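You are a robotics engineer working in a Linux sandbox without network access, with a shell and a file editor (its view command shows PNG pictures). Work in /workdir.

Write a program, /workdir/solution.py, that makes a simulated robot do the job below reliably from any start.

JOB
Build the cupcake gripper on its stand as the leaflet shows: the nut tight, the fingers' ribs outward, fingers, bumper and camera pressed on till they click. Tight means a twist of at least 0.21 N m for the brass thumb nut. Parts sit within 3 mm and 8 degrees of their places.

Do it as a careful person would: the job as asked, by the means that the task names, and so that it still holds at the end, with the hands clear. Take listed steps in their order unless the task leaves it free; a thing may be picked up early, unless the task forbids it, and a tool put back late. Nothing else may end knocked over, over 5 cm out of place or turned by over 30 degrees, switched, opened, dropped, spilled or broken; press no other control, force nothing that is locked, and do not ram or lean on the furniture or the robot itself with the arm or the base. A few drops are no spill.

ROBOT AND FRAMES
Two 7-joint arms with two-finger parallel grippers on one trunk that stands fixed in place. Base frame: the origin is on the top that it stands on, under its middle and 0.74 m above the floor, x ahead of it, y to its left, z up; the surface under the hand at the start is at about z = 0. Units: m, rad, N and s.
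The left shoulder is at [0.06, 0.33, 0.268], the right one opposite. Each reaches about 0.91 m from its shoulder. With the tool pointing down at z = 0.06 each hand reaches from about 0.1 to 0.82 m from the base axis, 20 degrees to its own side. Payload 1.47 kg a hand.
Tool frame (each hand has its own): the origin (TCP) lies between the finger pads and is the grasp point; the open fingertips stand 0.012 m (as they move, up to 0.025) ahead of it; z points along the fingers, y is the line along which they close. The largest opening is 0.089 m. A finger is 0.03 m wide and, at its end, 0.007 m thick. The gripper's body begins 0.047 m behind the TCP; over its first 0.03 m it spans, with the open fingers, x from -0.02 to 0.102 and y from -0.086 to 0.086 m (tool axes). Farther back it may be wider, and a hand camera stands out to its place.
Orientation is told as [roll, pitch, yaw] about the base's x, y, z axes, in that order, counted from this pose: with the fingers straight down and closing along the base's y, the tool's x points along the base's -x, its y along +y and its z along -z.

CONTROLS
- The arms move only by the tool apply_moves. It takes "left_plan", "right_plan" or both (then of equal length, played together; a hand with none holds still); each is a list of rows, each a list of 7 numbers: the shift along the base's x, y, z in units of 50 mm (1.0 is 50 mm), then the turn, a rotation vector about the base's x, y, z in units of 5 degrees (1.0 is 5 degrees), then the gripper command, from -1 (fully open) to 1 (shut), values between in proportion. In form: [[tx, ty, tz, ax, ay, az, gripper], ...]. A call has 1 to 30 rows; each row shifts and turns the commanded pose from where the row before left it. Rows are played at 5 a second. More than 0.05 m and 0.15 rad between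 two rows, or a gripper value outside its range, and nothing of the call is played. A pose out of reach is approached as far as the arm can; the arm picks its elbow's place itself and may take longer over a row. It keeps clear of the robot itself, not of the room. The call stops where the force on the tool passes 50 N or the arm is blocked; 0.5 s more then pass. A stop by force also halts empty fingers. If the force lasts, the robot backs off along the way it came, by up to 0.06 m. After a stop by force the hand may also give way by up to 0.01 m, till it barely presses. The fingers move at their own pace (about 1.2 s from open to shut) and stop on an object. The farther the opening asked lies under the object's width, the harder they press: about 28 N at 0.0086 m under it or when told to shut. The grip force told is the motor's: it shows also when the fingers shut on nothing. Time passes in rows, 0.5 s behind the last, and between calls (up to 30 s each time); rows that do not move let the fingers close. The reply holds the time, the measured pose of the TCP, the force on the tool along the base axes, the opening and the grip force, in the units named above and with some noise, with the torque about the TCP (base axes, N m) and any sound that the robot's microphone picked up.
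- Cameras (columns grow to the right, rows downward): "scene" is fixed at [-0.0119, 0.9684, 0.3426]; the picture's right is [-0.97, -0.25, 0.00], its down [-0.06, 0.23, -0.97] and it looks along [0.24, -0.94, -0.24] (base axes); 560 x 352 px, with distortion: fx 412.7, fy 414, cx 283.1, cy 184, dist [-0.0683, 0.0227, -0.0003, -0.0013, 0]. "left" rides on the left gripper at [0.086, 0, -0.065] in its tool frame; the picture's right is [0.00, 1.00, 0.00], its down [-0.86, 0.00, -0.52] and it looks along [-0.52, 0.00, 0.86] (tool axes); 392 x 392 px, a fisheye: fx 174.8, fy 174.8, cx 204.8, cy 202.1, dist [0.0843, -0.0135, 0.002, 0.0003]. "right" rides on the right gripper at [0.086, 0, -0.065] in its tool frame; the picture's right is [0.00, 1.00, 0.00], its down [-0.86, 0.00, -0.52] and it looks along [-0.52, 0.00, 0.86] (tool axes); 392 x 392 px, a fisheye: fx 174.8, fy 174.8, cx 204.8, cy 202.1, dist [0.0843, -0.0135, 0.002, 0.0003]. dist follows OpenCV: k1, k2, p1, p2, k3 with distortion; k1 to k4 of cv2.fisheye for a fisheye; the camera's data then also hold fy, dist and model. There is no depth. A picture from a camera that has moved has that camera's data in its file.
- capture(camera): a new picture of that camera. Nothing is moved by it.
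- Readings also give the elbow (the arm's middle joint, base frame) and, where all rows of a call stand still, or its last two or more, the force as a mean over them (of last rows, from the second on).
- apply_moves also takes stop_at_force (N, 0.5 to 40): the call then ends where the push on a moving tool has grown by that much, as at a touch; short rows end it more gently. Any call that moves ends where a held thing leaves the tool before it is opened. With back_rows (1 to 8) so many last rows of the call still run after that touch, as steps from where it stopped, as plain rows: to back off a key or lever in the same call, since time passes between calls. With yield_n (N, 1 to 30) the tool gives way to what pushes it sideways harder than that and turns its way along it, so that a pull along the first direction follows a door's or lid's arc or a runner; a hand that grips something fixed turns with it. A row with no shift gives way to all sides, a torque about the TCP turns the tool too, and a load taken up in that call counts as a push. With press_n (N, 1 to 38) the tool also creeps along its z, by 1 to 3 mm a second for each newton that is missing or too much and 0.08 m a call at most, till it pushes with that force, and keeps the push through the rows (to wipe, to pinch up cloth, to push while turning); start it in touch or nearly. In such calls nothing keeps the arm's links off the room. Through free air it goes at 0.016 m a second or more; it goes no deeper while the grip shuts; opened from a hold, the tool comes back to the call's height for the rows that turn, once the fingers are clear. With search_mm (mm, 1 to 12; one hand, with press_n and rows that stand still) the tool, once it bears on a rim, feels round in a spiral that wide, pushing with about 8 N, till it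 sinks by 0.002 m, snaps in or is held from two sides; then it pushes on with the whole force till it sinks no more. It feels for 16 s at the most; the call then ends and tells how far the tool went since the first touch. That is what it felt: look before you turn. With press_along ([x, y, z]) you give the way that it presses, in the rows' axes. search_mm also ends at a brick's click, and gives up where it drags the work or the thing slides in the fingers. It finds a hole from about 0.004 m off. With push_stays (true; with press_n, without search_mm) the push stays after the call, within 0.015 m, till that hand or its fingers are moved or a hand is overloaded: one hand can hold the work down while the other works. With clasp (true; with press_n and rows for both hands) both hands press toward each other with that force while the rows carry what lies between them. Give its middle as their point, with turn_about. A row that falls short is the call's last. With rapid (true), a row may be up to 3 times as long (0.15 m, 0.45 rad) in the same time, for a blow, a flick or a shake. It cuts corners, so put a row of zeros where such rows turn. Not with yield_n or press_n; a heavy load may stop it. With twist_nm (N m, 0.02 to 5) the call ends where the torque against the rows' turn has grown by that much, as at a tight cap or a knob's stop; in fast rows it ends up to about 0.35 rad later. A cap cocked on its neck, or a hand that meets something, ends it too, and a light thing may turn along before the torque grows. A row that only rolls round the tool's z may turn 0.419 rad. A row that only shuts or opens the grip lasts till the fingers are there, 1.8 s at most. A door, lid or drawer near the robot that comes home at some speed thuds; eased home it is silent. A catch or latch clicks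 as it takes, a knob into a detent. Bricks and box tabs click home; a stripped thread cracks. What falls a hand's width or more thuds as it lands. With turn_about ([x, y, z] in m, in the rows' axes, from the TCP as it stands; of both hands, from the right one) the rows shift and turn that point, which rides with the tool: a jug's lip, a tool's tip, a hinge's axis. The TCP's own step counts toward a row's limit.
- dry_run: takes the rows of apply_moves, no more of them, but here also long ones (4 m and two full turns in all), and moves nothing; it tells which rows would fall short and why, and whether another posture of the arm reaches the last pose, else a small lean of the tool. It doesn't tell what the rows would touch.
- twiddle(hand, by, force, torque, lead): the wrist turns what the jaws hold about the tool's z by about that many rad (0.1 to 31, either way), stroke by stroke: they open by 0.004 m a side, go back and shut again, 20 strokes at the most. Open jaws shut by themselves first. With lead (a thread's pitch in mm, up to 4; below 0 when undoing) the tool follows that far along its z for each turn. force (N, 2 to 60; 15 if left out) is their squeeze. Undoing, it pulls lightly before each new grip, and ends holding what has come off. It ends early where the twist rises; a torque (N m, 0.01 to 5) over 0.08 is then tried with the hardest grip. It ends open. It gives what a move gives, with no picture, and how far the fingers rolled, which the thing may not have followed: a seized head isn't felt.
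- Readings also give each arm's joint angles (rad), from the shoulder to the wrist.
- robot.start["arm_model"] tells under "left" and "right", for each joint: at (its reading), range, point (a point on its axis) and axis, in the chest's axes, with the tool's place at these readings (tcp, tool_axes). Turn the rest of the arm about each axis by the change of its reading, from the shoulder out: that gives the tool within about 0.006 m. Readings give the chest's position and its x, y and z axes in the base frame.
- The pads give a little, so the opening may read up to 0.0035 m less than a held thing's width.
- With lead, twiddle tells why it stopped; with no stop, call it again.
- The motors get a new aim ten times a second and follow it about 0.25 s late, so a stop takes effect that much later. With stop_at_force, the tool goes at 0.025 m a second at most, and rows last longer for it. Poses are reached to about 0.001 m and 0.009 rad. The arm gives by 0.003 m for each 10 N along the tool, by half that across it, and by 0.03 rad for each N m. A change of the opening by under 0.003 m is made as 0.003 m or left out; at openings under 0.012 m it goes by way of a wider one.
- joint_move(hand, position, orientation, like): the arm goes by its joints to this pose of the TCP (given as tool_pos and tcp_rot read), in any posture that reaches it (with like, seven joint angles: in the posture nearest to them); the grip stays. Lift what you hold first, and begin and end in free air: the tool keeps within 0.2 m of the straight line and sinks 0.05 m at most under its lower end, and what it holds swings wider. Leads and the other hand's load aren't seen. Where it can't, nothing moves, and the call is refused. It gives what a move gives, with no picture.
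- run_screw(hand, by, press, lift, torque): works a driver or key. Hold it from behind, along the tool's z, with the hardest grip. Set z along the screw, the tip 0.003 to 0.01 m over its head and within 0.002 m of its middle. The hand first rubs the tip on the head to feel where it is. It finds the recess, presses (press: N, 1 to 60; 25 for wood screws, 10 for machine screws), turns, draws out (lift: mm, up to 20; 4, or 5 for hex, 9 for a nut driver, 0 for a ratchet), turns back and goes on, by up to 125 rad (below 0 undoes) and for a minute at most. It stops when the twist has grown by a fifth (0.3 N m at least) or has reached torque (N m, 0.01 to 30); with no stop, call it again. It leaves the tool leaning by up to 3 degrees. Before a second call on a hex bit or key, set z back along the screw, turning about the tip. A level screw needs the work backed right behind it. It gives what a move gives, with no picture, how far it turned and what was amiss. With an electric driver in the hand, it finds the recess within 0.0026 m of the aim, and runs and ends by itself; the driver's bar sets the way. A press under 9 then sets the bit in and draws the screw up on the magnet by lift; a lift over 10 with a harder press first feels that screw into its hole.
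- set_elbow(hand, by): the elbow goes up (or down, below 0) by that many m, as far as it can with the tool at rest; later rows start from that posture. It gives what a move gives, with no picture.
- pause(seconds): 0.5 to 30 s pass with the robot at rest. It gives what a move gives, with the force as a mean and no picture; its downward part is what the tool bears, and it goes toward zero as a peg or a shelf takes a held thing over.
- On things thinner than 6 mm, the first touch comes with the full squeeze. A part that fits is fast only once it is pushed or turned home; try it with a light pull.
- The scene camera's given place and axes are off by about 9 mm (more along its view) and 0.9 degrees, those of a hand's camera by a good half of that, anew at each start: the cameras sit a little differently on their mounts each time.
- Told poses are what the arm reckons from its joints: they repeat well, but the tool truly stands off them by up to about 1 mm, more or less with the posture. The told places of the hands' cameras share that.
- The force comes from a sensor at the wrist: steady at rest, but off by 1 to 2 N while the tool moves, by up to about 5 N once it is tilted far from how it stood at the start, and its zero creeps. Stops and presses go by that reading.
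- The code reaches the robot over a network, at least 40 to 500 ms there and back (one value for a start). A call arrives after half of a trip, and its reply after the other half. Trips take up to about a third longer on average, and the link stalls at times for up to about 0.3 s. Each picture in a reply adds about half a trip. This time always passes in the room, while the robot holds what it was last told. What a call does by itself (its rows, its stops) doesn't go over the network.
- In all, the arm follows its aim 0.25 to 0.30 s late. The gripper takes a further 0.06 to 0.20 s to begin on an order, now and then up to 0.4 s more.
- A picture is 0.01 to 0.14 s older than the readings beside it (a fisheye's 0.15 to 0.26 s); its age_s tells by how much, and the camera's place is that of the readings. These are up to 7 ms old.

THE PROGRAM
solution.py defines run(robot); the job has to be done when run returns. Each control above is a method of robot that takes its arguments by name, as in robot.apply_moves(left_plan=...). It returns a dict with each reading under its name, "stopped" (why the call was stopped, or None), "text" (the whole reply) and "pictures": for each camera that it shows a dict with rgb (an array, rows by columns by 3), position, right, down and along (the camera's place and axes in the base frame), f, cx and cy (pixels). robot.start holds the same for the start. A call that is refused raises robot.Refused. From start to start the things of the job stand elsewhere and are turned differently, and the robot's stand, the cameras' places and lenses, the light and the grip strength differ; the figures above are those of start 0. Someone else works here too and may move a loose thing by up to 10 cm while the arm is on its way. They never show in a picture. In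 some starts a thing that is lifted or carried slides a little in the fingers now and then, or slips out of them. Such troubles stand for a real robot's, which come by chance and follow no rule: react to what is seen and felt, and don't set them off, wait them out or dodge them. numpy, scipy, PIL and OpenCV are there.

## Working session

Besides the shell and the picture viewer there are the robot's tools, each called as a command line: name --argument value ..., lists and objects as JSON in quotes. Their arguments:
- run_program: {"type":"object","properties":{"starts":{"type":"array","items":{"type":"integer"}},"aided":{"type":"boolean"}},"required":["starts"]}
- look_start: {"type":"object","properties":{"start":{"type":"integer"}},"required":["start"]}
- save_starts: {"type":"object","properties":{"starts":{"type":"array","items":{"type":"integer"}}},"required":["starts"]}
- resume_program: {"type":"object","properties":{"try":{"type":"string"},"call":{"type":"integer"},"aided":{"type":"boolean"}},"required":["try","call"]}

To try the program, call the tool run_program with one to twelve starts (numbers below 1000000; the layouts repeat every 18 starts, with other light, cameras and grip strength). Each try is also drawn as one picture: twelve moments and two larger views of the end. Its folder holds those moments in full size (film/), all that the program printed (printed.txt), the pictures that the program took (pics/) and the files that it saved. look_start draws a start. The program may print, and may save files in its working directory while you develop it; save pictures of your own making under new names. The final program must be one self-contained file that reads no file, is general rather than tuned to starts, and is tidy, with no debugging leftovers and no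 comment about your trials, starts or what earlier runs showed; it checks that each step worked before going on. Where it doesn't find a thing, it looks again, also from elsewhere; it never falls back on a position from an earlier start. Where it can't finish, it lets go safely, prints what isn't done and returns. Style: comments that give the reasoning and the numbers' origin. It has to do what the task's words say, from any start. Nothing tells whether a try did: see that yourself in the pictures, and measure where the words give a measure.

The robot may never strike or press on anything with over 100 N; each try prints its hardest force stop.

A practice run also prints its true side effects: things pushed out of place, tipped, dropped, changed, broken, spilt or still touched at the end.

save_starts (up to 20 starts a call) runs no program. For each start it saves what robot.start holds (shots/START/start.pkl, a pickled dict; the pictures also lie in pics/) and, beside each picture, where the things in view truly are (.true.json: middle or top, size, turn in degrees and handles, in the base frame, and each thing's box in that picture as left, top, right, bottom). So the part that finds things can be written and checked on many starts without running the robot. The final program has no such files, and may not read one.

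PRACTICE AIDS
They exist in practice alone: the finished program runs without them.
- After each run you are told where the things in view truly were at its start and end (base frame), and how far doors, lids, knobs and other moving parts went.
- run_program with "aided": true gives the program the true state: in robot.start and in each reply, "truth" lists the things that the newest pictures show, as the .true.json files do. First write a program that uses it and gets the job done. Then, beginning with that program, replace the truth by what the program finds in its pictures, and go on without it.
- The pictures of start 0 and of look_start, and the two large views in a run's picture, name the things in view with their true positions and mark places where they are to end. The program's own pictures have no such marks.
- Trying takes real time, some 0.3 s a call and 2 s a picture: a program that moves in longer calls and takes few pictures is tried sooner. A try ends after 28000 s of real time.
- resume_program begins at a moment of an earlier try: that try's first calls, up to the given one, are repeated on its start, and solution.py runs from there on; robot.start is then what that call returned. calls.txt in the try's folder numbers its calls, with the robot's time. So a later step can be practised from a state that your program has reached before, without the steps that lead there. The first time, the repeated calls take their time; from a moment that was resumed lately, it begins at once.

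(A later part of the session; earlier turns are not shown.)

```bash
cd /workdir && cut -c1-260 runs/013_start0/trace.txt
```

```text
1 t=2.6 joint r {'dq': 0.02, 'q': [0.2, -0.4, -0.1, 2.1, -0.0, 1.5, -2.5]} p [417.3, -329.5, 361.6] r [0.5, 0.1, -35.7] F [0.1, 0.3, 0.0] Tz 0.01 w 88.7 0.0
2 t=4.4 joint r {'dq': 0.05, 'q': [-0.5, -0.5, -0.1, 2.1, -0.0, 1.6, -2.5]} p [323.3, -515.2, 388.6] r [0.8, 0.4, -72.2] F [0.0, 0.2, 0.0] Tz 0.01 w 88.7 0.1
3 t=6.1 joint r {'dq': 0.03, 'q': [-1.2, -0.6, -0.0, 2.0, -0.0, 1.7, -2.5]} p [157.2, -597.1, 410.9] r [0.2, 0.2, -108.1] F [-0.2, 0.3, 0.1] Tz 0.0 w 88.7 0.1
4 t=7.6 joint l {'dq': 0.02, 'q': [0.7, -0.1, 0.0, 2.3, -0.0, 1.0, -2.4]} p [385.7, 56.3, 183.3] r [0.4, 0.2, 0.1] F [-0.1, -0.2, -0.2] Tz 0.0 w 88.7 0.1
5 capture left
6 t=10.2 joint l {'dq': 0.04, 'q': [0.6, -0.3, 0.0, 2.5, 0.0, 1.0, -1.2]} p [350.7, 104.2, 184.4] r [0.3, 0.0, 72.0] F [-0.1, -0.3, 0.3] Tz 0.0 w 88.7 0.0
7 capture left
8 t=13.0 joint l {'dq': 0.03, 'q': [0.8, -0.4, 0.0, 2.6, 0.0, 1.0, 0.2]} p [294.1, 85.8, 184.4] r [0.0, -0.2, 144.2] F [-0.1, -0.1, 0.1] Tz -0.01 w 88.7 0.0
9 capture left
10 t=15.8 joint l {'dq': 0.03, 'q': [0.9, -0.2, 0.0, 2.4, 0.0, 1.0, 1.5]} p [294.3, 26.6, 184.0] r [-0.2, -0.1, -144.2] F [-0.2, 0.2, 0.2] Tz -0.01 w 88.7 0.0
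11 capture left
12 t=18.4 joint l {'dq': 0.11, 'q': [0.7, -0.1, 0.1, 2.2, 0.0, 1.0, 2.7]} p [351.4, 8.0, 184.5] r [-0.2, 0.2, -71.9] F [-0.2, 0.1, 0.2] Tz -0.01 w 88.7 0.0
13 capture left
14 t=21.6 joint l {'dq': 0.01, 'q': [0.1, -0.2, 0.1, 2.2, 0.0, 1.2, 2.6]} p [459.7, 269.2, 268.2] r [0.5, 0.7, -36.9] F [0.0, -0.1, 0.1] Tz 0.0 w 88.7 0.0
15 t=23.2 joint l {'dq': 0.01, 'q': [-0.6, -0.4, 0.0, 2.1, 0.0, 1.4, 2.6]} p [363.6, 510.2, 345.2] r [0.5, 0.2, -1.4] F [0.0, 0.1, 0.1] Tz -0.01 w 88.7 0.1
16 t=25.7 joint l {'dq': 0.01, 'q': [-1.2, -0.6, -0.0, 2.1, -0.0, 1.7, 2.5]} p [157.7, 597.8, 410.8] r [0.1, -0.1, 33.1] F [0.0, -0.1, 0.1] Tz -0.01 w 88.7 0.0
17 t=27.5 joint r {'dq': 0.04, 'q': [-0.5, -0.3, -0.0, 2.0, -0.0, 1.5, -2.4]} p [387.2, -514.2, 355.2] r [-0.4, 0.0, -72.1] F [0.3, 0.2, 0.2] Tz 0.01 w 88.7 0.0
18 t=29.1 joint r {'dq': 0.04, 'q': [0.1, -0.1, 0.0, 2.0, 0.0, 1.2, -2.3]} p [503.6, -248.8, 277.4] r [-0.4, 0.2, -35.7] F [-0.3, 0.3, -0.6] Tz -0.01 w 88.7 0.1
19 t=31.6 joint r {'dq': 0.05, 'q': [0.8, 0.2, 0.0, 2.0, -0.0, 1.0, -2.3]} p [386.0, 55.6, 184.2] r [0.2, -0.1, 0.0] F [0.1, 0.2, 0.1] Tz 0.0 w 88.7 0.1
20 capture right
21 t=35.0 joint r {'dq': 0.03, 'q': [0.8, -0.0, 0.0, 2.2, 0.0, 1.0, -1.0]} p [351.0, 8.3, 184.9] r [0.1, 0.0, -71.9] F [0.2, 0.3, -0.1] Tz 0.0 w 88.7 0.0
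22 capture right
23 t=37.8 joint r {'dq': 0.15, 'q': [0.8, -0.1, 0.2, 2.3, 0.0, 1.0, 0.3]} p [294.2, 26.7, 184.4] r [0.1, 0.1, -143.9] F [0.2, 0.1, -0.1] Tz 0.0 w 88.7 0.0
24 capture right
25 t=40.5 joint r {'dq': 0.22, 'q': [0.8, 0.1, 0.2, 2.1, -0.0, 1.0, 1.7]} p [294.2, 86.1, 184.4] r [0.0, 0.1, 143.8] F [-0.3, -0.4, -0.4] Tz 0.01 w 88.7 0.0
26 capture right
27 t=43.1 joint r {'dq': 0.03, 'q': [1.0, 0.2, 0.0, 1.9, -0.0, 1.0, 2.9]} p [351.0, 103.6, 184.2] r [0.1, 0.0, 71.7] F [0.1, 0.1, 0.0] Tz 0.01 w 88.7 0.1
28 capture right
    + new hub@[483.1, 147.4, 7.5] y41 r0 d0.27  truth[-90.1, 74.6, 0.5] yaw82.0 tilt0
    + new mount@[280.0, 408.5, 19.0] y33 r0 d0.41  truth[71.0, -63.5, 0.0] yaw111.0 tilt0
    + new mount@[69.5, 210.8, 19.0] y-150 r0 d0.41  truth[126.5, -70.8, 0.0] yaw57.0 tilt0
    + new mount@[281.5, 212.4, 19.0] y15 r0 d0.30  truth[-85.5, -72.4, 0.0] yaw57.0 tilt0
    + new mount@[442.6, 6.2, 19.0] y50 r0 d0.25  truth[11.4, 81.8, 0.0] yaw90.0 tilt0
    + new mount@[370.2, -178.3, 19.0] y-122 r0 d0.31  truth[83.8, 266.3, 0.0] yaw90.0 tilt0
    + new disc@[105.7, 132.0, 4.5] y0 r0 d0.34  truth[10.3, -167.0, 0.5] yaw-21.0 tilt0
    + new nut@[52.2, 459.5, 8.0] y0 r0 d0.50  truth[453.8, -629.5, -0.0] yaw98.0 tilt0
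    + new nut@[314.9, -229.1, 8.0] y0 r0 d0.36  truth[191.1, 59.1, -0.0] yaw98.0 tilt0
    + new finger@[168.3, 180.2, 11.2] y-129 r2 d0.33  truth[-39.3, -139.2, -0.2] yaw-88.0 tilt92
    + new finger@[137.3, 15.1, 11.2] y65 r2 d0.32  truth[-8.3, 25.9, -0.2] yaw-88.0 tilt92
    + new finger@[259.4, -20.1, 11.2] y159 r2 d0.26  truth[70.6, -30.9, -0.2] yaw-160.0 tilt92
    + new camera@[132.2, 250.2, 12.0] y-160 r1 d0.40  truth[296.8, -269.2, -0.0] yaw-115.0 tilt90
    + new camera@[354.3, -58.5, 12.0] y-153 r1 d0.26  truth[74.7, 39.5, -0.0] yaw-115.0 tilt90
    + new camera@[57.9, -250.2, 12.0] y-127 r1 d0.47  truth[371.1, 231.2, -0.0] yaw-115.0 tilt90
    update 1.8s
    ~ hub@[482.7, 146.7, 7.5] y41 r0 d0.30 by 0.9  truth[-89.7, 75.3, 0.5] yaw82.0 tilt0
    ~ mount@[442.4, 5.1, 19.0] y49 r0 d0.27 by 1.2  truth[11.6, 82.9, 0.0] yaw90.0 tilt0
    ~ mount@[385.9, -153.4, 19.0] y-120 r0 d0.34 by 30.0  truth[68.1, 241.4, 0.0] yaw90.0 tilt0
    ~ nut@[315.4, -229.8, 8.0] y0 r0 d0.39 by 0.9  truth[190.6, 59.8, -0.0] yaw98.0 tilt0
    ~ finger@[259.2, -21.4, 11.2] y159 r2 d0.26 by 1.5  truth[70.8, -29.6, -0.2] yaw-160.0 tilt92
    ~ camera@[353.9, -59.4, 12.0] y-153 r1 d0.27 by 1.3  truth[75.1, 40.4, -0.0] yaw-115.0 tilt90
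    + new mount@[530.3, 267.6, 19.0] y70 r0 d0.38  truth[-76.3, -179.6, 0.0] yaw90.0 tilt0
    + new bumper@[254.8, -168.2, 8.5] y0 r0 d0.34  truth[168.2, 1.2, 0.5] yaw175.0 tilt0
    + new camera@[382.2, -225.4, 12.0] y176 r1 d0.39  truth[46.8, 206.4, -0.0] yaw-115.0 tilt90
    update 0.6s
    ~ hub@[482.3, 146.8, 7.5] y41 r0 d0.30 by 0.4  truth[-89.3, 75.2, 0.5] yaw82.0 tilt0
    ~ mount@[67.7, 212.0, 19.0] y-158 r0 d0.39 by 5.5  truth[128.3, -72.0, 0.0] yaw57.0 tilt0
    ~ mount@[442.4, 6.2, 19.0] y51 r0 d0.25 by 1.5  truth[11.6, 81.8, 0.0] yaw90.0 tilt0
    ~ disc@[104.2, 132.1, 4.5] y0 r0 d0.34 by 1.5  truth[11.8, -167.1, 0.5] yaw-21.0 tilt0
    ~ nut@[50.5, 469.9, 8.0] y0 r0 d0.56 by 10.6  truth[455.5, -639.9, -0.0] yaw98.0 tilt0
    ~ finger@[167.4, 180.0, 11.2] y-129 r2 d0.32 by 1.0  truth[-38.4, -139.0, -0.2] yaw-88.0 tilt92
    ~ finger@[136.1, 14.4, 11.2] y66 r2 d0.30 by 2.0  truth[-7.1, 26.6, -0.2] yaw-88.0 tilt92
    ~ finger@[258.8, -20.4, 11.2] y159 r2 d0.25 by 1.3  truth[71.2, -30.6, -0.2] yaw-160.0 tilt92
    ~ camera@[115.5, 235.5, 12.0] y-154 r1 d0.38 by 23.9  truth[313.5, -254.5, -0.0] yaw-115.0 tilt90
    ~ camera@[354.0, -58.1, 12.0] y-152 r1 d0.25 by 1.9  truth[75.0, 39.1, -0.0] yaw-115.0 tilt90
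    ~ mount@[529.8, 266.2, 19.0] y69 r0 d0.38 by 1.6  truth[-75.8, -178.2, 0.0] yaw90.0 tilt0
    + new mount@[32.4, 194.7, 19.0] y-27 r0 d0.42  truth[163.6, -54.7, 0.0] yaw57.0 tilt0
    + new mount@[574.7, 63.1, 19.0] y47 r0 d0.33  truth[-120.7, 24.9, 0.0] yaw90.0 tilt0
    + new camera@[39.5, 261.1, 12.0] y-11 r1 d0.36  truth[389.5, -280.1, -0.0] yaw-115.0 tilt90
    + new camera@[-25.8, 242.4, 12.0] y-161 r1 d0.38  truth[454.8, -261.4, -0.0] yaw-115.0 tilt90
    update 0.7s
    ~ hub@[482.7, 146.9, 7.5] y41 r0 d0.31 by 0.5  truth[-89.7, 75.1, 0.5] yaw82.0 tilt0
    ~ mount@[442.6, 6.2, 19.0] y50 r0 d0.26 by 0.4  truth[11.4, 81.8, 0.0] yaw90.0 tilt0
    ~ mount@[391.4, -146.9, 19.0] y-120 r0 d0.41 by 8.6  truth[62.6, 234.9, 0.0] yaw90.0 tilt0
    ~ finger@[167.1, 181.0, 11.2] y-129 r2 d0.30 by 1.1  truth[-38.1, -140.0, -0.2] yaw-88.0 tilt92
    ~ finger@[259.7, -19.7, 11.2] y159 r2 d0.25 by 1.3  truth[70.3, -31.3, -0.2] yaw-160.0 tilt92
    ~ camera@[354.4, -58.0, 12.0] y-153 r1 d0.26 by 0.7  truth[74.6, 39.0, -0.0] yaw-115.0 tilt90
    ~ mount@[532.1, 268.2, 19.0] y68 r0 d0.38 by 3.6  truth[-78.1, -180.2, 0.0] yaw90.0 tilt0
    ~ mount@[573.6, 62.5, 19.0] y52 r0 d0.35 by 2.9  truth[-119.6, 25.5, 0.0] yaw90.0 tilt0
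    + new mount@[607.9, 97.6, 19.0] y69 r0 d0.39  truth[-153.9, -9.6, 0.0] yaw90.0 tilt0
    + new mount@[514.3, -6.2, 19.0] y39 r0 d0.31  truth[-60.3, 94.2, 0.0] yaw90.0 tilt0
    update 0.4s
    ~ hub@[483.8, 147.5, 7.5] y41 r0 d0.38 by 1.4  truth[-90.8, 74.5, 0.5] yaw82.0 tilt0
    ~ mount@[443.4, 6.1, 19.0] y49 r0 d0.25 by 1.4  truth[10.6, 81.9, 0.0] yaw90.0 tilt0
    ~ mount@[368.3, -172.7, 19.0] y-119 r0 d0.39 by 34.9  truth[85.7, 260.7, 0.0] yaw90.0 tilt0
    ~ disc@[107.4, 131.7, 4.5] y0 r0 d0.34 by 3.2  truth[8.6, -166.7, 0.5] yaw-21.0 tilt0
    ~ nut@[315.1, -228.8, 8.0] y0 r0 d0.39 by 1.1  truth[190.9, 58.8, -0.0] yaw98.0 tilt0
    ~ finger@[169.3, 179.5, 11.2] y-129 r2 d0.31 by 2.7  truth[-40.3, -138.5, -0.2] yaw-88.0 tilt92
    ~ finger@[138.6, 15.1, 11.2] y66 r2 d0.32 by 2.9  truth[-9.6, 25.9, -0.2] yaw-88.0 tilt92
    ~ finger@[259.4, -20.5, 11.2] y159 r2 d0.27 by 1.0  truth[70.6, -30.5, -0.2] yaw-160.0 tilt92
    ~ camera@[354.4, -58.7, 12.0] y-155 r1 d0.27 by 1.7  truth[74.6, 39.7, -0.0] yaw-115.0 tilt90
    ~ bumper@[255.3, -166.4, 8.5] y0 r0 d0.35 by 1.9  truth[167.7, -0.6, 0.5] yaw175.0 tilt0
    ~ camera@[391.7, -260.2, 12.0] y-140 r1 d0.39 by 52.8  truth[37.3, 241.2, -0.0] yaw-115.0 tilt90
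    ~ mount@[515.9, -6.6, 19.0] y36 r0 d0.30 by 2.8  truth[-61.9, 94.6, 0.0] yaw90.0 tilt0
    + new mount@[546.1, 27.9, 19.0] y32 r0 d0.31  truth[-92.1, 60.1, 0.0] yaw90.0 tilt0
    + new mount@[470.7, -58.2, 19.0] y-118 r0 d0.30  truth[-16.7, 146.2, -0.0] yaw90.0 tilt0
    + new camera@[413.5, -314.7, 12.0] y-143 r1 d0.39  truth[15.5, 295.7, -0.0] yaw-115.0 tilt90
    update 1.1s
    - lost mount@[368.3, -172.7, 19.0] y-119 r0 d0.39
    - lost nut@[315.1, -228.8, 8.0] y0 r0 d0.39
    - lost camera@[354.4, -58.7, 12.0] y-155 r1 d0.27
    - lost bumper@[255.3, -166.4, 8.5] y0 r0 d0.35
    - lost camera@[391.7, -260.2, 12.0] y-140 r1 d0.39
    - lost camera@[413.5, -314.7, 12.0] y-143 r1 d0.39
    ~ hub@[425.3, 205.4, 7.5] y-19 r0 d0.33 by 145.5  truth[-32.3, 16.6, 0.5] yaw82.0 tilt0
    ~ mount@[389.3, 0.3, 19.0] y-95 r0 d0.29 by 91.8  truth[64.7, 87.7, -0.0] yaw90.0 tilt0
    ~ finger@[312.9, -48.8, 11.2] y-174 r2 d0.26 by 79.7  truth[17.1, -2.2, -0.2] yaw-160.0 tilt92
    ~ mount@[565.8, 237.7, 19.0] y15 r0 d0.40 by 67.9  truth[-111.8, -149.7, -0.0] yaw90.0 tilt0
    ~ mount@[532.5, 70.6, 19.0] y66 r0 d0.46 by 48.1  truth[-78.5, 17.4, 0.0] yaw90.0 tilt0
    ~ mount@[576.9, 109.3, 19.0] y-54 r0 d0.41 by 71.8  truth[-122.9, -21.3, 0.0] yaw90.0 tilt0
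    ~ mount@[509.3, -3.7, 19.0] y58 r0 d0.40 by 16.5  truth[-55.3, 91.7, 0.0] yaw90.0 tilt0
    ~ mount@[530.0, 35.1, 19.0] y19 r0 d0.43 by 22.9  truth[-76.0, 52.9, 0.0] yaw90.0 tilt0
    ~ mount@[503.0, -52.0, 19.0] y-66 r0 d0.39 by 55.0  truth[-49.0, 140.0, -0.0] yaw90.0 tilt0
    + new mount@[408.7, 336.1, 19.0] y99 r0 d0.39  truth[-57.7, 8.9, -0.0] yaw111.0 tilt0
    + new mount@[217.4, 162.8, 19.0] y48 r0 d0.28  truth[-21.4, -22.8, 0.0] yaw57.0 tilt0
    + new mount@[536.4, 126.5, 19.0] y71 r0 d0.36  truth[-82.4, -38.5, 0.0] yaw90.0 tilt0
    + new mount@[291.7, 134.0, 19.0] y61 r0 d0.26  truth[-95.7, 6.0, 0.0] yaw57.0 tilt0
    + new mount@[408.5, 116.0, 19.0] y-33 r0 d0.28  truth[45.5, -28.0, 0.0] yaw90.0 tilt0
    + new mount@[459.7, 61.6, 19.0] y79 r0 d0.30  truth[-5.7, 26.4, 0.0] yaw90.0 tilt0
    + new mount@[575.5, 68.8, 19.0] y71 r0 d0.33  truth[-121.5, 19.2, 0.0] yaw90.0 tilt0
    + new mount@[274.2, 15.1, 19.0] y153 r0 d0.25  truth[-78.2, 124.9, 0.0] yaw57.0 tilt0
    + new bumper@[381.1, -179.0, 8.5] y0 r0 d0.35  truth[41.9, 12.0, 0.5] yaw175.0 tilt0
    + new finger@[191.4, -79.7, 11.2] y95 r2 d0.30  truth[24.6, -22.3, -0.2] yaw107.0 tilt92
    + new camera@[413.9, -37.1, 12.0] y-120 r1 d0.29  truth[15.1, 18.1, -0.0] yaw-115.0 tilt90
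    update 2.1s
    - lost mount@[67.7, 212.0, 19.0] y-158 r0 d0.39
    - lost disc@[107.4, 131.7, 4.5] y0 r0 d0.34
    - lost nut@[50.5, 469.9, 8.0] y0 r0 d0.56
    - lost finger@[169.3, 179.5, 11.2] y-129 r2 d0.31
    - lost camera@[115.5, 235.5, 12.0] y-154 r1 d0.38
    ~ hub@[425.2, 204.7, 7.5] y-19 r0 d0.33 by 0.8  truth[-32.2, 17.3, 0.5] yaw82.0 tilt0
    ~ mount@[527.0, 73.8, 19.0] y66 r0 d0.33 by 6.5  truth[-73.0, 14.2, 0.0] yaw90.0 tilt0
    ~ mount@[607.7, 118.4, 19.0] y-34 r0 d0.36 by 40.2  truth[-153.7, -30.4, 0.0] yaw90.0 tilt0
    ~ mount@[530.7, 32.5, 19.0] y-22 r0 d0.32 by 20.7  truth[-76.7, 55.5, 0.0] yaw90.0 tilt0
    ~ mount@[408.1, 335.4, 19.0] y99 r0 d0.41 by 1.0  truth[-57.1, 9.6, -0.0] yaw111.0 tilt0
    ~ mount@[215.7, 162.6, 19.0] y48 r0 d0.30 by 1.8  truth[-19.7, -22.6, 0.0] yaw57.0 tilt0
    ~ mount@[540.9, 121.6, 19.0] y-80 r0 d0.34 by 54.6  truth[-86.9, -33.6, 0.0] yaw90.0 tilt0
    ~ mount@[575.8, 74.1, 19.0] y73 r0 d0.36 by 5.8  truth[-121.8, 13.9, 0.0] yaw90.0 tilt0
    ~ mount@[274.8, 12.9, 19.0] y156 r0 d0.25 by 3.5  truth[-78.8, 127.1, 0.0] yaw57.0 tilt0
    ~ camera@[414.0, -37.6, 12.0] y-123 r1 d0.27 by 1.6  truth[15.0, 18.6, -0.0] yaw-115.0 tilt90
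    + new mount@[155.4, 346.4, 19.0] y177 r0 d0.45  truth[-37.4, 118.6, 0.0] yaw-123.0 tilt0
    + new mount@[539.9, 181.5, 19.0] y83 r0 d0.37  truth[-85.9, -93.5, 0.0] yaw90.0 tilt0
    + new finger@[133.1, 77.9, 11.2] y-100 r2 d0.31  truth[-4.1, -36.9, -0.2] yaw-88.0 tilt92
    update 1.4s
    - lost finger@[138.6, 15.1, 11.2] y66 r2 d0.32
    ~ hub@[425.4, 204.9, 7.5] y-19 r0 d0.29 by 0.5  truth[-32.4, 17.1, 0.5] yaw82.0 tilt0
    ~ mount@[393.8, 0.3, 19.0] y-122 r0 d0.37 by 16.3  truth[60.2, 87.7, -0.0] yaw90.0 tilt0
    ~ finger@[312.9, -51.1, 11.2] y-171 r2 d0.29 by 3.7  truth[17.1, 0.1, -0.2] yaw-160.0 tilt92
    ~ mount@[528.6, 74.3, 19.0] y60 r0 d0.31 by 4.1  truth[-74.6, 13.7, 0.0] yaw90.0 tilt0
    ~ mount@[599.3, 111.5, 19.0] y-23 r0 d0.37 by 15.8  truth[-145.3, -23.5, 0.0] yaw90.0 tilt0
    ~ mount@[513.2, 4.4, 19.0] y64 r0 d0.31 by 10.6  truth[-59.2, 83.6, 0.0] yaw90.0 tilt0
    ~ mount@[533.2, 38.9, 19.0] y12 r0 d0.32 by 21.7  truth[-79.2, 49.1, 0.0] yaw90.0 tilt0
    ~ mount@[217.5, 162.5, 19.0] y46 r0 d0.27 by 2.5  truth[-21.5, -22.5, 0.0] yaw57.0 tilt0
    ~ mount@[539.7, 119.9, 19.0] y-82 r0 d0.32 by 2.9  truth[-85.7, -31.9, -0.0] yaw90.0 tilt0
    ~ mount@[293.6, 135.8, 19.0] y63 r0 d0.24 by 3.0  truth[-97.6, 4.2, 0.0] yaw57.0 tilt0
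    ~ mount@[411.0, 118.3, 19.0] y-27 r0 d0.32 by 5.8  truth[43.0, -30.3, 0.0] yaw90.0 tilt0
    ~ mount@[459.9, 62.2, 19.0] y78 r0 d0.27 by 0.9  truth[-5.9, 25.8, 0.0] yaw90.0 tilt0
    ~ mount@[574.9, 78.1, 19.0] y63 r0 d0.34 by 8.1  truth[-120.9, 9.9, 0.0] yaw90.0 tilt0
    ~ mount@[274.8, 16.0, 19.0] y149 r0 d0.26 by 6.1  truth[-78.8, 124.0, 0.0] yaw57.0 tilt0
    ~ bumper@[382.1, -180.2, 8.5] y0 r0 d0.38 by 1.5  truth[40.9, 13.2, 0.5] yaw175.0 tilt0
    ~ finger@[190.4, -80.3, 11.2] y94 r2 d0.33 by 1.4  truth[25.6, -21.7, -0.2] yaw107.0 tilt92
    ~ camera@[413.8, -38.3, 12.0] y-124 r1 d0.29 by 1.3  truth[15.2, 19.3, -0.0] yaw-115.0 tilt90
    ~ mount@[554.0, 166.5, 19.0] y-53 r0 d0.33 by 66.9  truth[-100.0, -78.5, 0.0] yaw90.0 tilt0
    ~ finger@[135.2, 78.3, 11.2] y-100 r2 d0.31 by 2.2  truth[-6.2, -37.3, -0.2] yaw-88.0 tilt92
    + new mount@[44.8, 67.7, 19.0] y-103 r0 d0.38  truth[151.2, 72.3, 0.0] yaw57.0 tilt0
    + new mount@[3.3, -222.1, 19.0] y-75 r0 d0.52  truth[192.7, 362.1, -0.0] yaw57.0 tilt0
    + new disc@[105.6, 6.2, 4.5] y0 r0 d0.34  truth[10.4, -41.2, 0.5] yaw-21.0 tilt0
    + new camera@[176.2, -258.2, 12.0] y-116 r1 d0.42  truth[252.8, 239.2, -0.0] yaw-115.0 tilt90
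    update 1.1s
    - lost mount@[32.4, 194.7, 19.0] y-27 r0 d0.42
    - lost camera@[39.5, 261.1, 12.0] y-11 r1 d0.36
    - lost camera@[-25.8, 242.4, 12.0] y-161 r1 d0.38
< truncated lines 172-234 >
...r0 d0.33
    - lost finger@[133.6, 79.1, 11.2] y-102 r2 d0.34
    - lost mount@[44.8, 67.7, 19.0] y-103 r0 d0.38
    - lost disc@[134.4, 1.0, 4.5] y0 r0 d0.45
    - lost mount@[610.0, 208.3, 19.0] y-25 r0 d0.58
    ~ mount@[464.2, 276.6, 19.0] y70 r0 d0.45 by 71.0  truth[-113.2, 68.4, 0.0] yaw111.0 tilt0
    ~ mount@[252.3, 120.2, 19.0] y-91 r0 d0.39 by 86.5  truth[-56.3, 19.8, 0.0] yaw57.0 tilt0
    ~ mount@[578.7, 107.3, 19.0] y125 r0 d0.59 by 41.2  truth[-124.7, -19.3, -0.0] yaw90.0 tilt0
    ~ mount@[475.6, 24.8, 19.0] y-118 r0 d0.46 by 89.0  truth[-21.6, 63.2, -0.0] yaw90.0 tilt0
    ~ mount@[465.5, -8.0, 19.0] y-31 r0 d0.45 by 87.6  truth[-11.5, 96.0, 0.0] yaw90.0 tilt0
    ~ finger@[366.3, -107.1, 11.2] y-39 r2 d0.52 by 118.5  truth[-36.3, 56.1, -0.2] yaw-160.0 tilt92
    + new mount@[260.8, 408.3, 19.0] y39 r0 d0.46  truth[90.2, -63.3, -0.0] yaw111.0 tilt0
    + new mount@[211.7, 220.6, 19.0] y19 r0 d0.41  truth[-15.7, -80.6, -0.0] yaw57.0 tilt0
    + new mount@[517.6, 78.8, 19.0] y38 r0 d0.47  truth[-63.6, 9.2, -0.0] yaw90.0 tilt0
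    + new mount@[442.8, -73.4, 19.0] y-150 r0 d0.46  truth[11.2, 161.4, -0.0] yaw90.0 tilt0
    + new mount@[408.1, -101.7, 19.0] y-105 r0 d0.50  truth[45.9, 189.7, -0.0] yaw90.0 tilt0
    + new mount@[279.5, -8.3, 19.0] y-22 r0 d0.46  truth[-83.5, 148.3, -0.0] yaw57.0 tilt0
    + new disc@[37.8, 139.4, 4.5] y0 r0 d0.47  truth[78.2, -174.4, 0.5] yaw-21.0 tilt0
    + new nut@[246.7, -217.0, 8.0] y0 r0 d0.56  truth[259.3, 47.0, 0.0] yaw98.0 tilt0
    + new bumper@[186.7, -157.9, 8.5] y0 r0 d0.53  truth[236.3, -9.1, 0.5] yaw175.0 tilt0
    + new finger@[98.8, 188.5, 11.2] y-130 r2 d0.44  truth[30.2, -147.5, -0.2] yaw-88.0 tilt92
    + new finger@[71.0, 22.1, 11.2] y64 r2 d0.48  truth[58.0, 18.9, -0.2] yaw-88.0 tilt92
    + new finger@[194.3, -7.3, 11.2] y156 r2 d0.45  truth[-65.3, 48.3, -0.2] yaw-88.0 tilt92
    + new camera@[768.1, 129.5, 12.0] y47 r1 d0.59  truth[-339.1, -148.5, -0.0] yaw-115.0 tilt90
    + new camera@[284.8, -49.5, 12.0] y-151 r1 d0.46  truth[144.2, 30.5, -0.0] yaw-115.0 tilt90
    update 2.2s
STAND [344.7  66.1] -175.5 bias [ 2.4 -3.6  0. ] corr [[19.7, 12.3, 15.3], [6.6, -4.6, -10.9]] leaflet [ 0.537 -0.025] board [0.331 0.311]
STATE 28 hub
29 t=63.7 joint r {'dq': 0.02, 'q': [1.0, 0.4, -0.0, 1.5, 0.0, 1.2, 0.2]} p [383.1, 169.1, 200.2] r [0.1, -0.2, -135.0] F [-0.1, 0.6, 0.0] Tz 0.01 w 88.7 0.1
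30 t=64.8 joint r {'dq': 0.01, 'q': [1.0, 0.5, 0.0, 1.6, -0.0, 1.0, 0.2]} p [383.5, 169.1, 139.7] r [0.0, -0.1, -135.1] F [0.3, 0.6, -0.1] Tz 0.01 w 88.7 0.0
31 capture right
    - lost camera@[414.0, -36.7, 12.0] y-123 r1 d0.26
    - lost mount@[211.7, 220.6, 19.0] y19 r0 d0.41
    ~ mount@[284.4, 161.5, 19.0] y175 r0 d0.37 by 81.0  truth[-88.4, -21.5, 0.0] yaw57.0 tilt0
    ~ mount@[515.1, 29.9, 19.0] y-148 r0 d0.30 by 70.1  truth[-61.1, 58.1, 0.0] yaw90.0 tilt0
    ~ mount@[513.1, 133.3, 19.0] y-98 r0 d0.24 by 36.6  truth[-59.1, -45.3, 0.0] yaw90.0 tilt0
    ~ mount@[550.8, 94.8, 19.0] y-70 r0 d0.33 by 71.2  truth[-96.8, -6.8, 0.0] yaw90.0 tilt0
    ~ mount@[131.9, 406.4, 19.0] y-140 r0 d0.42 by 65.5  truth[-13.9, 58.6, 0.0] yaw-123.0 tilt0
    ~ mount@[267.4, 112.7, 19.0] y-69 r0 d0.30 by 25.7  truth[-71.4, 27.3, 0.0] yaw57.0 tilt0
    ~ mount@[582.2, 87.2, 19.0] y82 r0 d0.35 by 31.8  truth[-128.2, 0.8, 0.0] yaw90.0 tilt0
    ~ mount@[490.8, 37.0, 19.0] y-94 r0 d0.33 by 27.9  truth[-36.8, 51.0, 0.0] yaw90.0 tilt0
    ~ mount@[516.3, 82.2, 19.0] y-8 r0 d0.25 by 24.0  truth[-62.3, 5.8, -0.0] yaw90.0 tilt0
    ~ finger@[153.5, 203.4, 11.2] y89 r3 d0.51 by 99.5  truth[-24.5, -162.4, -0.2] yaw-88.0 tilt92
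    ~ finger@[160.8, -64.0, 11.2] y96 r2 d0.42 by 98.9  truth[55.2, -38.0, -0.2] yaw107.0 tilt92
    + new mount@[235.1, 9.9, 19.0] y-15 r0 d0.39  truth[-39.1, 130.1, 0.0] yaw57.0 tilt0
    update 3.3s
32 t=69.6 joint r {'dq': 0.01, 'q': [1.0, 0.5, 0.0, 1.5, -0.0, 1.1, 0.2]} p [387.7, 172.7, 179.9] r [0.0, 0.1, -135.0] F [0.1, 0.4, -0.4] Tz -0.01 w 88.7 0.1
33 capture right
    - lost bumper@[186.7, -157.9, 8.5] y0 r0 d0.53
    ~ hub@[398.1, 223.7, 7.5] y-19 r0 d0.33 by 33.2  truth[-5.1, -1.7, 0.5] yaw82.0 tilt0
    ~ mount@[283.3, 162.2, 19.0] y179 r0 d0.30 by 2.9  truth[-87.3, -22.2, 0.0] yaw57.0 tilt0
    ~ mount@[603.2, 138.5, 19.0] y-94 r0 d0.30 by 54.5  truth[-149.2, -50.5, 0.0] yaw90.0 tilt0
    ~ mount@[525.0, 33.4, 19.0] y-139 r0 d0.33 by 13.1  truth[-71.0, 54.6, 0.0] yaw90.0 tilt0
    ~ mount@[513.5, 128.3, 19.0] y-97 r0 d0.26 by 5.3  truth[-59.5, -40.3, 0.0] yaw90.0 tilt0
    ~ mount@[547.1, 99.5, 19.0] y-80 r0 d0.28 by 9.1  truth[-93.1, -11.5, 0.0] yaw90.0 tilt0
    ~ mount@[150.2, 371.9, 19.0] y98 r0 d0.50 by 38.1  truth[-32.2, 93.1, 0.0] yaw-123.0 tilt0
    ~ mount@[78.2, 421.3, 19.0] y-150 r0 d0.52 by 59.7  truth[39.8, 43.7, 0.0] yaw-123.0 tilt0
    ~ mount@[265.0, 113.3, 19.0] y-76 r0 d0.38 by 5.5  truth[-69.0, 26.7, 0.0] yaw57.0 tilt0
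    ~ mount@[585.8, 97.1, 19.0] y60 r0 d0.30 by 16.2  truth[-131.8, -9.1, 0.0] yaw90.0 tilt0
    ~ mount@[492.2, 36.6, 19.0] y-104 r0 d0.31 by 6.3  truth[-38.2, 51.4, 0.0] yaw90.0 tilt0
    ~ mount@[488.0, -13.5, 19.0] y-166 r0 d0.38 by 71.1  truth[-34.0, 101.5, 0.0] yaw90.0 tilt0
    ~ mount@[515.0, 81.1, 19.0] y2 r0 d0.28 by 6.3  truth[-61.0, 6.9, -0.0] yaw90.0 tilt0
    ~ finger@[104.4, 200.3, 11.2] y93 r3 d0.39 by 50.1  truth[24.6, -159.3, -0.2] yaw-88.0 tilt92
    ~ finger@[161.1, -62.9, 11.2] y97 r2 d0.49 by 1.5  truth[54.9, -39.1, -0.2] yaw107.0 tilt92
    ~ camera@[271.6, -96.8, 12.0] y-139 r1 d0.50 by 53.4  truth[157.4, 77.8, -0.0] yaw-115.0 tilt90
    ~ mount@[233.3, 9.9, 19.0] y-39 r0 d0.47 by 11.9  truth[-37.3, 130.1, 0.0] yaw57.0 tilt0
    + new mount@[169.9, 518.1, 19.0] y-35 r0 d0.48  truth[-51.9, -53.1, 0.0] yaw-123.0 tilt0
    + new mount@[144.2, 417.7, 19.0] y126 r0 d0.45  truth[-26.2, 47.3, 0.0] yaw-123.0 tilt0
    + new mount@[536.8, 221.7, 19.0] y56 r0 d0.26  truth[-82.8, -133.7, 0.0] yaw90.0 tilt0
    + new camera@[183.1, 196.6, 12.0] y-48 r1 d0.37  truth[245.9, -215.6, -0.0] yaw-115.0 tilt90
    + new camera@[133.6, 102.7, 12.0] y102 r1 d0.43  truth[295.4, -121.7, -0.0] yaw-115.0 tilt90
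    + new camera@[306.2, -52.9, 12.0] y-151 r1 d0.40  truth[122.8, 33.9, -0.0] yaw-115.0 tilt90
    + new camera@[226.1, -169.3, 12.0] y-170 r1 d0.48  truth[202.9, 150.3, -0.0] yaw-115.0 tilt90
    update 3.4s
CHOSE hub@[398.1, 223.7, 7.5] y-19 r0 d0.33 right pinch1 lean0 open89 cost0.1/0.3 final=True goal[344.7, 66.1, 66.0] cpu25
34 t=75.3 joint r {'dq': 0.04, 'q': [1.1, 0.8, -0.0, 1.3, 0.0, 1.0, 0.6]} p [395.8, 227.7, 79.9] r [0.2, -0.4, -154.3] F [0.0, 0.6, -0.2] Tz 0.0 w 88.7 0.0
35 capture right
    - lost finger@[366.3, -107.1, 11.2] y-39 r2 d0.52
    - lost mount@[260.8, 408.3, 19.0] y39 r0 d0.46
    ~ mount@[290.5, 164.0, 19.0] y171 r0 d0.26 by 10.0  truth[-94.5, -24.0, -0.0] yaw57.0 tilt0
    ~ mount@[517.1, 181.3, 19.0] y47 r0 d0.19 by 100.7  truth[-63.1, -93.3, 0.0] yaw90.0 tilt0
    ~ mount@[504.8, 113.8, 19.0] y-125 r0 d0.25 by 68.4  truth[-50.8, -25.8, 0.0] yaw90.0 tilt0
    ~ mount@[168.6, 516.4, 19.0] y-36 r0 d0.43 by 2.6  truth[-50.6, -51.4, 0.0] yaw-123.0 tilt0
    ~ mount@[141.9, 415.0, 19.0] y107 r0 d0.43 by 12.4  truth[-23.9, 50.0, 0.0] yaw-123.0 tilt0
    ~ mount@[533.3, 247.4, 19.0] y-86 r0 d0.15 by 74.8  truth[-79.3, -159.4, 0.0] yaw90.0 tilt0
    ~ camera@[116.8, 88.9, 12.0] y-153 r1 d0.41 by 58.3  truth[312.2, -107.9, -0.0] yaw-115.0 tilt90
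    + new mount@[506.4, 150.0, 19.0] y77 r0 d0.20  truth[-52.4, -62.0, 0.0] yaw90.0 tilt0
    update 3.8s
36 t=82.3 apply r {'stop_at_force': 5, 'n': 5, 'd': [-0.1, -0.4, -47.9], 'g': np.float64(-1.0)} p [395.8, 226.8, 32.2] r [-0.2, 0.2, -154.2] F [0.0, 0.3, 0.0] Tz 0.0 w 88.7 0.0
37 t=84.1 apply r {'stop_at_force': 5, 'n': 6, 'd': [-0.1, 0.5, -12.2], 'g': np.float64(-1.0)} p [396.4, 227.8, 26.8] r [-0.1, 0.2, -153.7] F [-0.3, 0.4, 0.8] Tz -0.01 w 88.7 0.4 stopped in row 5 (right hand): the force on the tool changed by as much as was as
38 t=85.8 apply r {'n': 5, 'd': [-0.7, -0.5, 53.2], 'g': np.float64(-1.0)} p [394.6, 226.9, 80.5] r [0.1, -0.1, -154.2] F [-0.2, 0.5, -0.3] Tz 0.0 w 88.7 0.0
PRINT Trying again: the hand touched something on its way in.
STATE 38 hub
39 t=87.2 joint r {'dq': 0.04, 'q': [1.0, 0.5, 0.0, 1.6, -0.0, 1.0, 0.3]} p [356.4, 187.0, 139.9] r [0.0, 0.3, -135.0] F [-0.2, 0.4, -0.2] Tz 0.0 w 88.7 0.1
40 capture right
    - lost mount@[396.3, -1.2, 19.0] y-118 r0 d0.31
    ~ mount@[279.0, 158.8, 19.0] y176 r0 d0.25 by 14.3  truth[-83.0, -18.8, -0.0] yaw57.0 tilt0
    ~ mount@[524.0, 59.3, 19.0] y-104 r0 d0.31 by 38.7  truth[-70.0, 28.7, 0.0] yaw90.0 tilt0
    ~ mount@[519.4, 187.7, 19.0] y58 r0 d0.24 by 10.0  truth[-65.4, -99.7, 0.0] yaw90.0 tilt0
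    ~ mount@[542.5, 96.9, 19.0] y-62 r0 d0.27 by 13.6  truth[-88.5, -8.9, 0.0] yaw90.0 tilt0
    ~ mount@[146.6, 372.0, 19.0] y107 r0 d0.37 by 7.7  truth[-28.6, 93.0, 0.0] yaw-123.0 tilt0
    ~ mount@[63.7, 421.3, 19.0] y-150 r0 d0.44 by 14.5  truth[54.3, 43.7, 0.0] yaw-123.0 tilt0
    ~ mount@[262.7, 109.7, 19.0] y-72 r0 d0.33 by 5.6  truth[-66.7, 30.3, 0.0] yaw57.0 tilt0
    ~ mount@[492.2, 50.1, 19.0] y-105 r0 d0.29 by 13.7  truth[-38.2, 37.9, 0.0] yaw90.0 tilt0
    ~ mount@[485.3, -5.7, 19.0] y-168 r0 d0.38 by 8.8  truth[-31.3, 93.7, 0.0] yaw90.0 tilt0
    ~ mount@[505.0, 104.2, 19.0] y-121 r0 d0.26 by 10.8  truth[-51.0, -16.2, 0.0] yaw90.0 tilt0
    ~ finger@[161.1, -70.0, 11.2] y89 r2 d0.46 by 12.3  truth[54.9, -32.0, -0.2] yaw107.0 tilt92
    ~ mount@[137.5, 411.0, 19.0] y96 r0 d0.39 by 10.4  truth[-19.5, 54.0, 0.0] yaw-123.0 tilt0
    ~ camera@[125.6, 80.6, 12.0] y-144 r1 d0.40 by 15.5  truth[303.4, -99.6, -0.0] yaw-115.0 tilt90
    ~ mount@[512.3, 152.6, 19.0] y62 r0 d0.23 by 12.1  truth[-58.3, -64.6, 0.0] yaw90.0 tilt0
    + new camera@[99.9, 226.5, 12.0] y-174 r1 d0.33  truth[329.1, -245.5, -0.0] yaw-115.0 tilt90
    + new camera@[382.9, -22.5, 12.0] y-125 r1 d0.34  truth[46.1, 3.5, -0.0] yaw-115.0 tilt90
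    update 1.9s
41 t=90.6 joint r {'dq': 0.01, 'q': [1.0, 0.5, 0.0, 1.5, -0.0, 1.1, 0.3]} p [359.8, 191.7, 179.7] r [0.0, 0.2, -135.1] F [0.0, 0.7, -0.3] Tz -0.01 w 88.7 0.1
42 capture right
    ~ mount@[276.6, 158.1, 19.0] y178 r0 d0.29 by 3.1  truth[-80.6, -18.1, -0.0] yaw57.0 tilt0
    ~ mount@[574.3, 179.4, 19.0] y-94 r0 d0.36 by 50.2  truth[-120.3, -91.4, 0.0] yaw90.0 tilt0
    ~ mount@[525.7, 52.1, 19.0] y-102 r0 d0.31 by 8.0  truth[-71.7, 35.9, -0.0] yaw90.0 tilt0
    ~ mount@[526.6, 198.9, 19.0] y-76 r0 d0.26 by 61.0  truth[-72.6, -110.9, 0.0] yaw90.0 tilt0
    ~ mount@[544.0, 92.3, 19.0] y-74 r0 d0.30 by 8.3  truth[-90.0, -4.3, -0.0] yaw90.0 tilt0
    ~ mount@[144.4, 374.5, 19.0] y104 r0 d0.44 by 4.4  truth[-26.4, 90.5, 0.0] yaw-123.0 tilt0
    ~ mount@[32.6, 438.7, 19.0] y-144 r0 d0.47 by 38.3  truth[85.4, 26.3, 0.0] yaw-123.0 tilt0
    ~ mount@[260.3, 109.9, 19.0] y-80 r0 d0.34 by 5.6  truth[-64.3, 30.1, 0.0] yaw57.0 tilt0
    ~ mount@[583.5, 91.7, 19.0] y-122 r0 d0.32 by 56.7  truth[-129.5, -3.7, 0.0] yaw90.0 tilt0
    ~ mount@[492.8, 47.5, 19.0] y-112 r0 d0.31 by 5.6  truth[-38.8, 40.5, 0.0] yaw90.0 tilt0
    ~ mount@[487.3, -5.8, 19.0] y-160 r0 d0.35 by 4.7  truth[-33.3, 93.8, 0.0] yaw90.0 tilt0
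    ~ mount@[506.9, 104.0, 19.0] y-125 r0 d0.28 by 3.7  truth[-52.9, -16.0, 0.0] yaw90.0 tilt0
    ~ finger@[158.3, -68.5, 11.2] y95 r2 d0.49 by 5.9  truth[57.7, -33.5, -0.2] yaw107.0 tilt92
    ~ mount@[238.2, 24.1, 19.0] y24 r0 d0.44 by 41.8  truth[-42.2, 115.9, 0.0] yaw57.0 tilt0
    ~ mount@[169.9, 510.0, 19.0] y-27 r0 d0.44 by 10.4  truth[-51.9, -45.0, 0.0] yaw-123.0 tilt0
    ~ mount@[115.4, 421.3, 19.0] y-166 r0 d0.44 by 50.9  truth[2.6, 43.7, -0.0] yaw-123.0 tilt0
    ~ camera@[137.2, 91.4, 12.0] y46 r1 d0.43 by 61.3  truth[291.8, -110.4, -0.0] yaw-115.0 tilt90
    ~ mount@[514.2, 161.3, 19.0] y70 r0 d0.26 by 11.0  truth[-60.2, -73.3, 0.0] yaw90.0 tilt0
    ~ camera@[57.8, 221.2, 12.0] y-149 r1 d0.41 by 50.0  truth[371.2, -240.2, -0.0] yaw-115.0 tilt90
    ~ camera@[382.7, -22.2, 12.0] y-125 r1 d0.41 by 0.7  truth[46.3, 3.2, -0.0] yaw-115.0 tilt90
    + new mount@[91.7, 397.9, 19.0] y166 r0 d0.40  truth[26.3, 67.1, -0.0] yaw-123.0 tilt0
    + new mount@[226.2, -37.3, 19.0] y-120 r0 d0.43  truth[-30.2, 177.3, 0.0] yaw57.0 tilt0
    + new camera@[128.5, 226.5, 12.0] y-177 r1 d0.39  truth[300.5, -245.5, -0.0] yaw-115.0 tilt90
    + new camera@[232.5, -93.4, 12.0] y-119 r1 d0.45  truth[196.5, 74.4, -0.0] yaw-115.0 tilt90
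    update 2.7s
CHOSE hub@[398.1, 223.7, 7.5] y-19 r0 d0.33 left pinch1 lean0 open89 cost0.3/0.3 final=True goal[344.7, 66.1, 66.0] cpu35
43 t=96.5 joint r {'dq': 0.04, 'q': [0.6, -0.1, -0.0, 1.8, -0.0, 1.4, 0.3]} p [458.5, -94.4, 338.5] r [-0.1, 0.3, -165.1] F [0.2, 0.5, -0.1] Tz 0.0 w 88.7 0.1
44 t=99.2 joint r {'dq': 0.01, 'q': [-0.3, -0.3, -0.0, 1.9, 0.0, 1.6, 0.3]} p [412.2, -453.2, 385.9] r [-0.4, 0.0, 144.9] F [0.0, 0.7, -0.2] Tz 0.01 w 88.7 0.1
45 t=101.0 joint r {'dq': 0.03, 'q': [-1.2, -0.6, -0.0, 2.1, -0.0, 1.7, 0.3]} p [155.1, -593.4, 410.4] r [-0.4, 0.1, 94.7] F [0.1, 0.8, -0.2] Tz 0.0 w 88.7 0.1
46 t=103.8 joint l {'dq': 0.01, 'q': [-0.5, -0.4, 0.0, 2.4, 0.0, 1.1, 1.6]} p [391.6, 489.3, 244.8] r [0.2, 0.2, -60.6] F [0.0, -0.2, 0.1] Tz -0.01 w 88.7 0.1
47 t=105.7 joint l {'dq': 0.04, 'q': [0.3, -0.1, 0.0, 2.6, 0.0, 0.6, 0.8]} p [399.5, 220.3, 80.5] r [-0.4, -0.1, -154.2] F [0.0, -0.2, 0.3] Tz 0.0 w 88.7 0.0
48 capture left
    - lost disc@[37.8, 139.4, 4.5] y0 r0 d0.47
    - lost mount@[169.9, 510.0, 19.0] y-27 r0 d0.44
    - lost camera@[128.5, 226.5, 12.0] y-177 r1 d0.39
    ~ hub@[436.3, 260.0, 7.5] y41 r0 d0.15 by 115.9  truth[-5.3, -10.0, 0.5] yaw81.0 tilt0
    ~ mount@[312.2, 155.8, 19.0] y-144 r0 d0.24 by 47.3  truth[-116.2, -15.8, -0.0] yaw57.0 tilt0
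    ~ camera@[-58.9, 121.7, 12.0] y-13 r1 d0.51 by 107.3  truth[487.9, -140.7, -0.0] yaw-115.0 tilt90
    ~ mount@[243.8, 117.7, 11.8] y132 r7 d0.36 by 66.4  truth[-47.8, 22.3, 7.2] yaw57.0 tilt0
    ~ finger@[219.7, 209.7, 11.2] y140 r3 d0.52 by 139.7  truth[-90.7, -168.7, -0.2] yaw-88.0 tilt92
    ~ camera@[151.9, 129.3, 12.0] y131 r1 d0.38 by 69.5  truth[277.1, -148.3, -0.0] yaw-115.0 tilt90
    ~ camera@[171.8, 185.1, 12.0] y-161 r1 d0.51 by 124.4  truth[257.2, -204.1, -0.0] yaw-115.0 tilt90
    + new mount@[436.2, 385.5, 19.0] y73 r0 d0.21  truth[-85.2, -40.5, -0.0] yaw111.0 tilt0
    + new mount@[488.3, 181.2, 19.0] y-127 r0 d0.20  truth[-34.3, -93.2, -0.0] yaw90.0 tilt0
    update 3.1s
PRINT Trying again: the hub is not where it was.
STATE 48 hub
PRINT Trying again: no untried grip is left for the hub.
STATE 48 hub
PRINT Not finished: no hub was found that a hand can take.
49 t=124.7 joint l {'dq': 0.02, 'q': [-0.5, -0.3, 0.0, 2.3, 0.0, 1.2, 0.8]} p [394.2, 487.7, 244.8] r [-0.3, 0.2, -110.5] F [0.3, -0.5, 0.2] Tz -0.01 w 88.7 0.2
50 t=127.3 joint l {'dq': 0.02, 'q': [-1.2, -0.6, 0.0, 2.1, 0.0, 1.7, 0.8]} p [159.9, 594.2, 411.1] r [-0.1, 0.2, -66.3] F [0.1, -0.5, 0.1] Tz 0.0 w 88.7 0.1
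PRINT calls 50 pics 18 cpu 51
```

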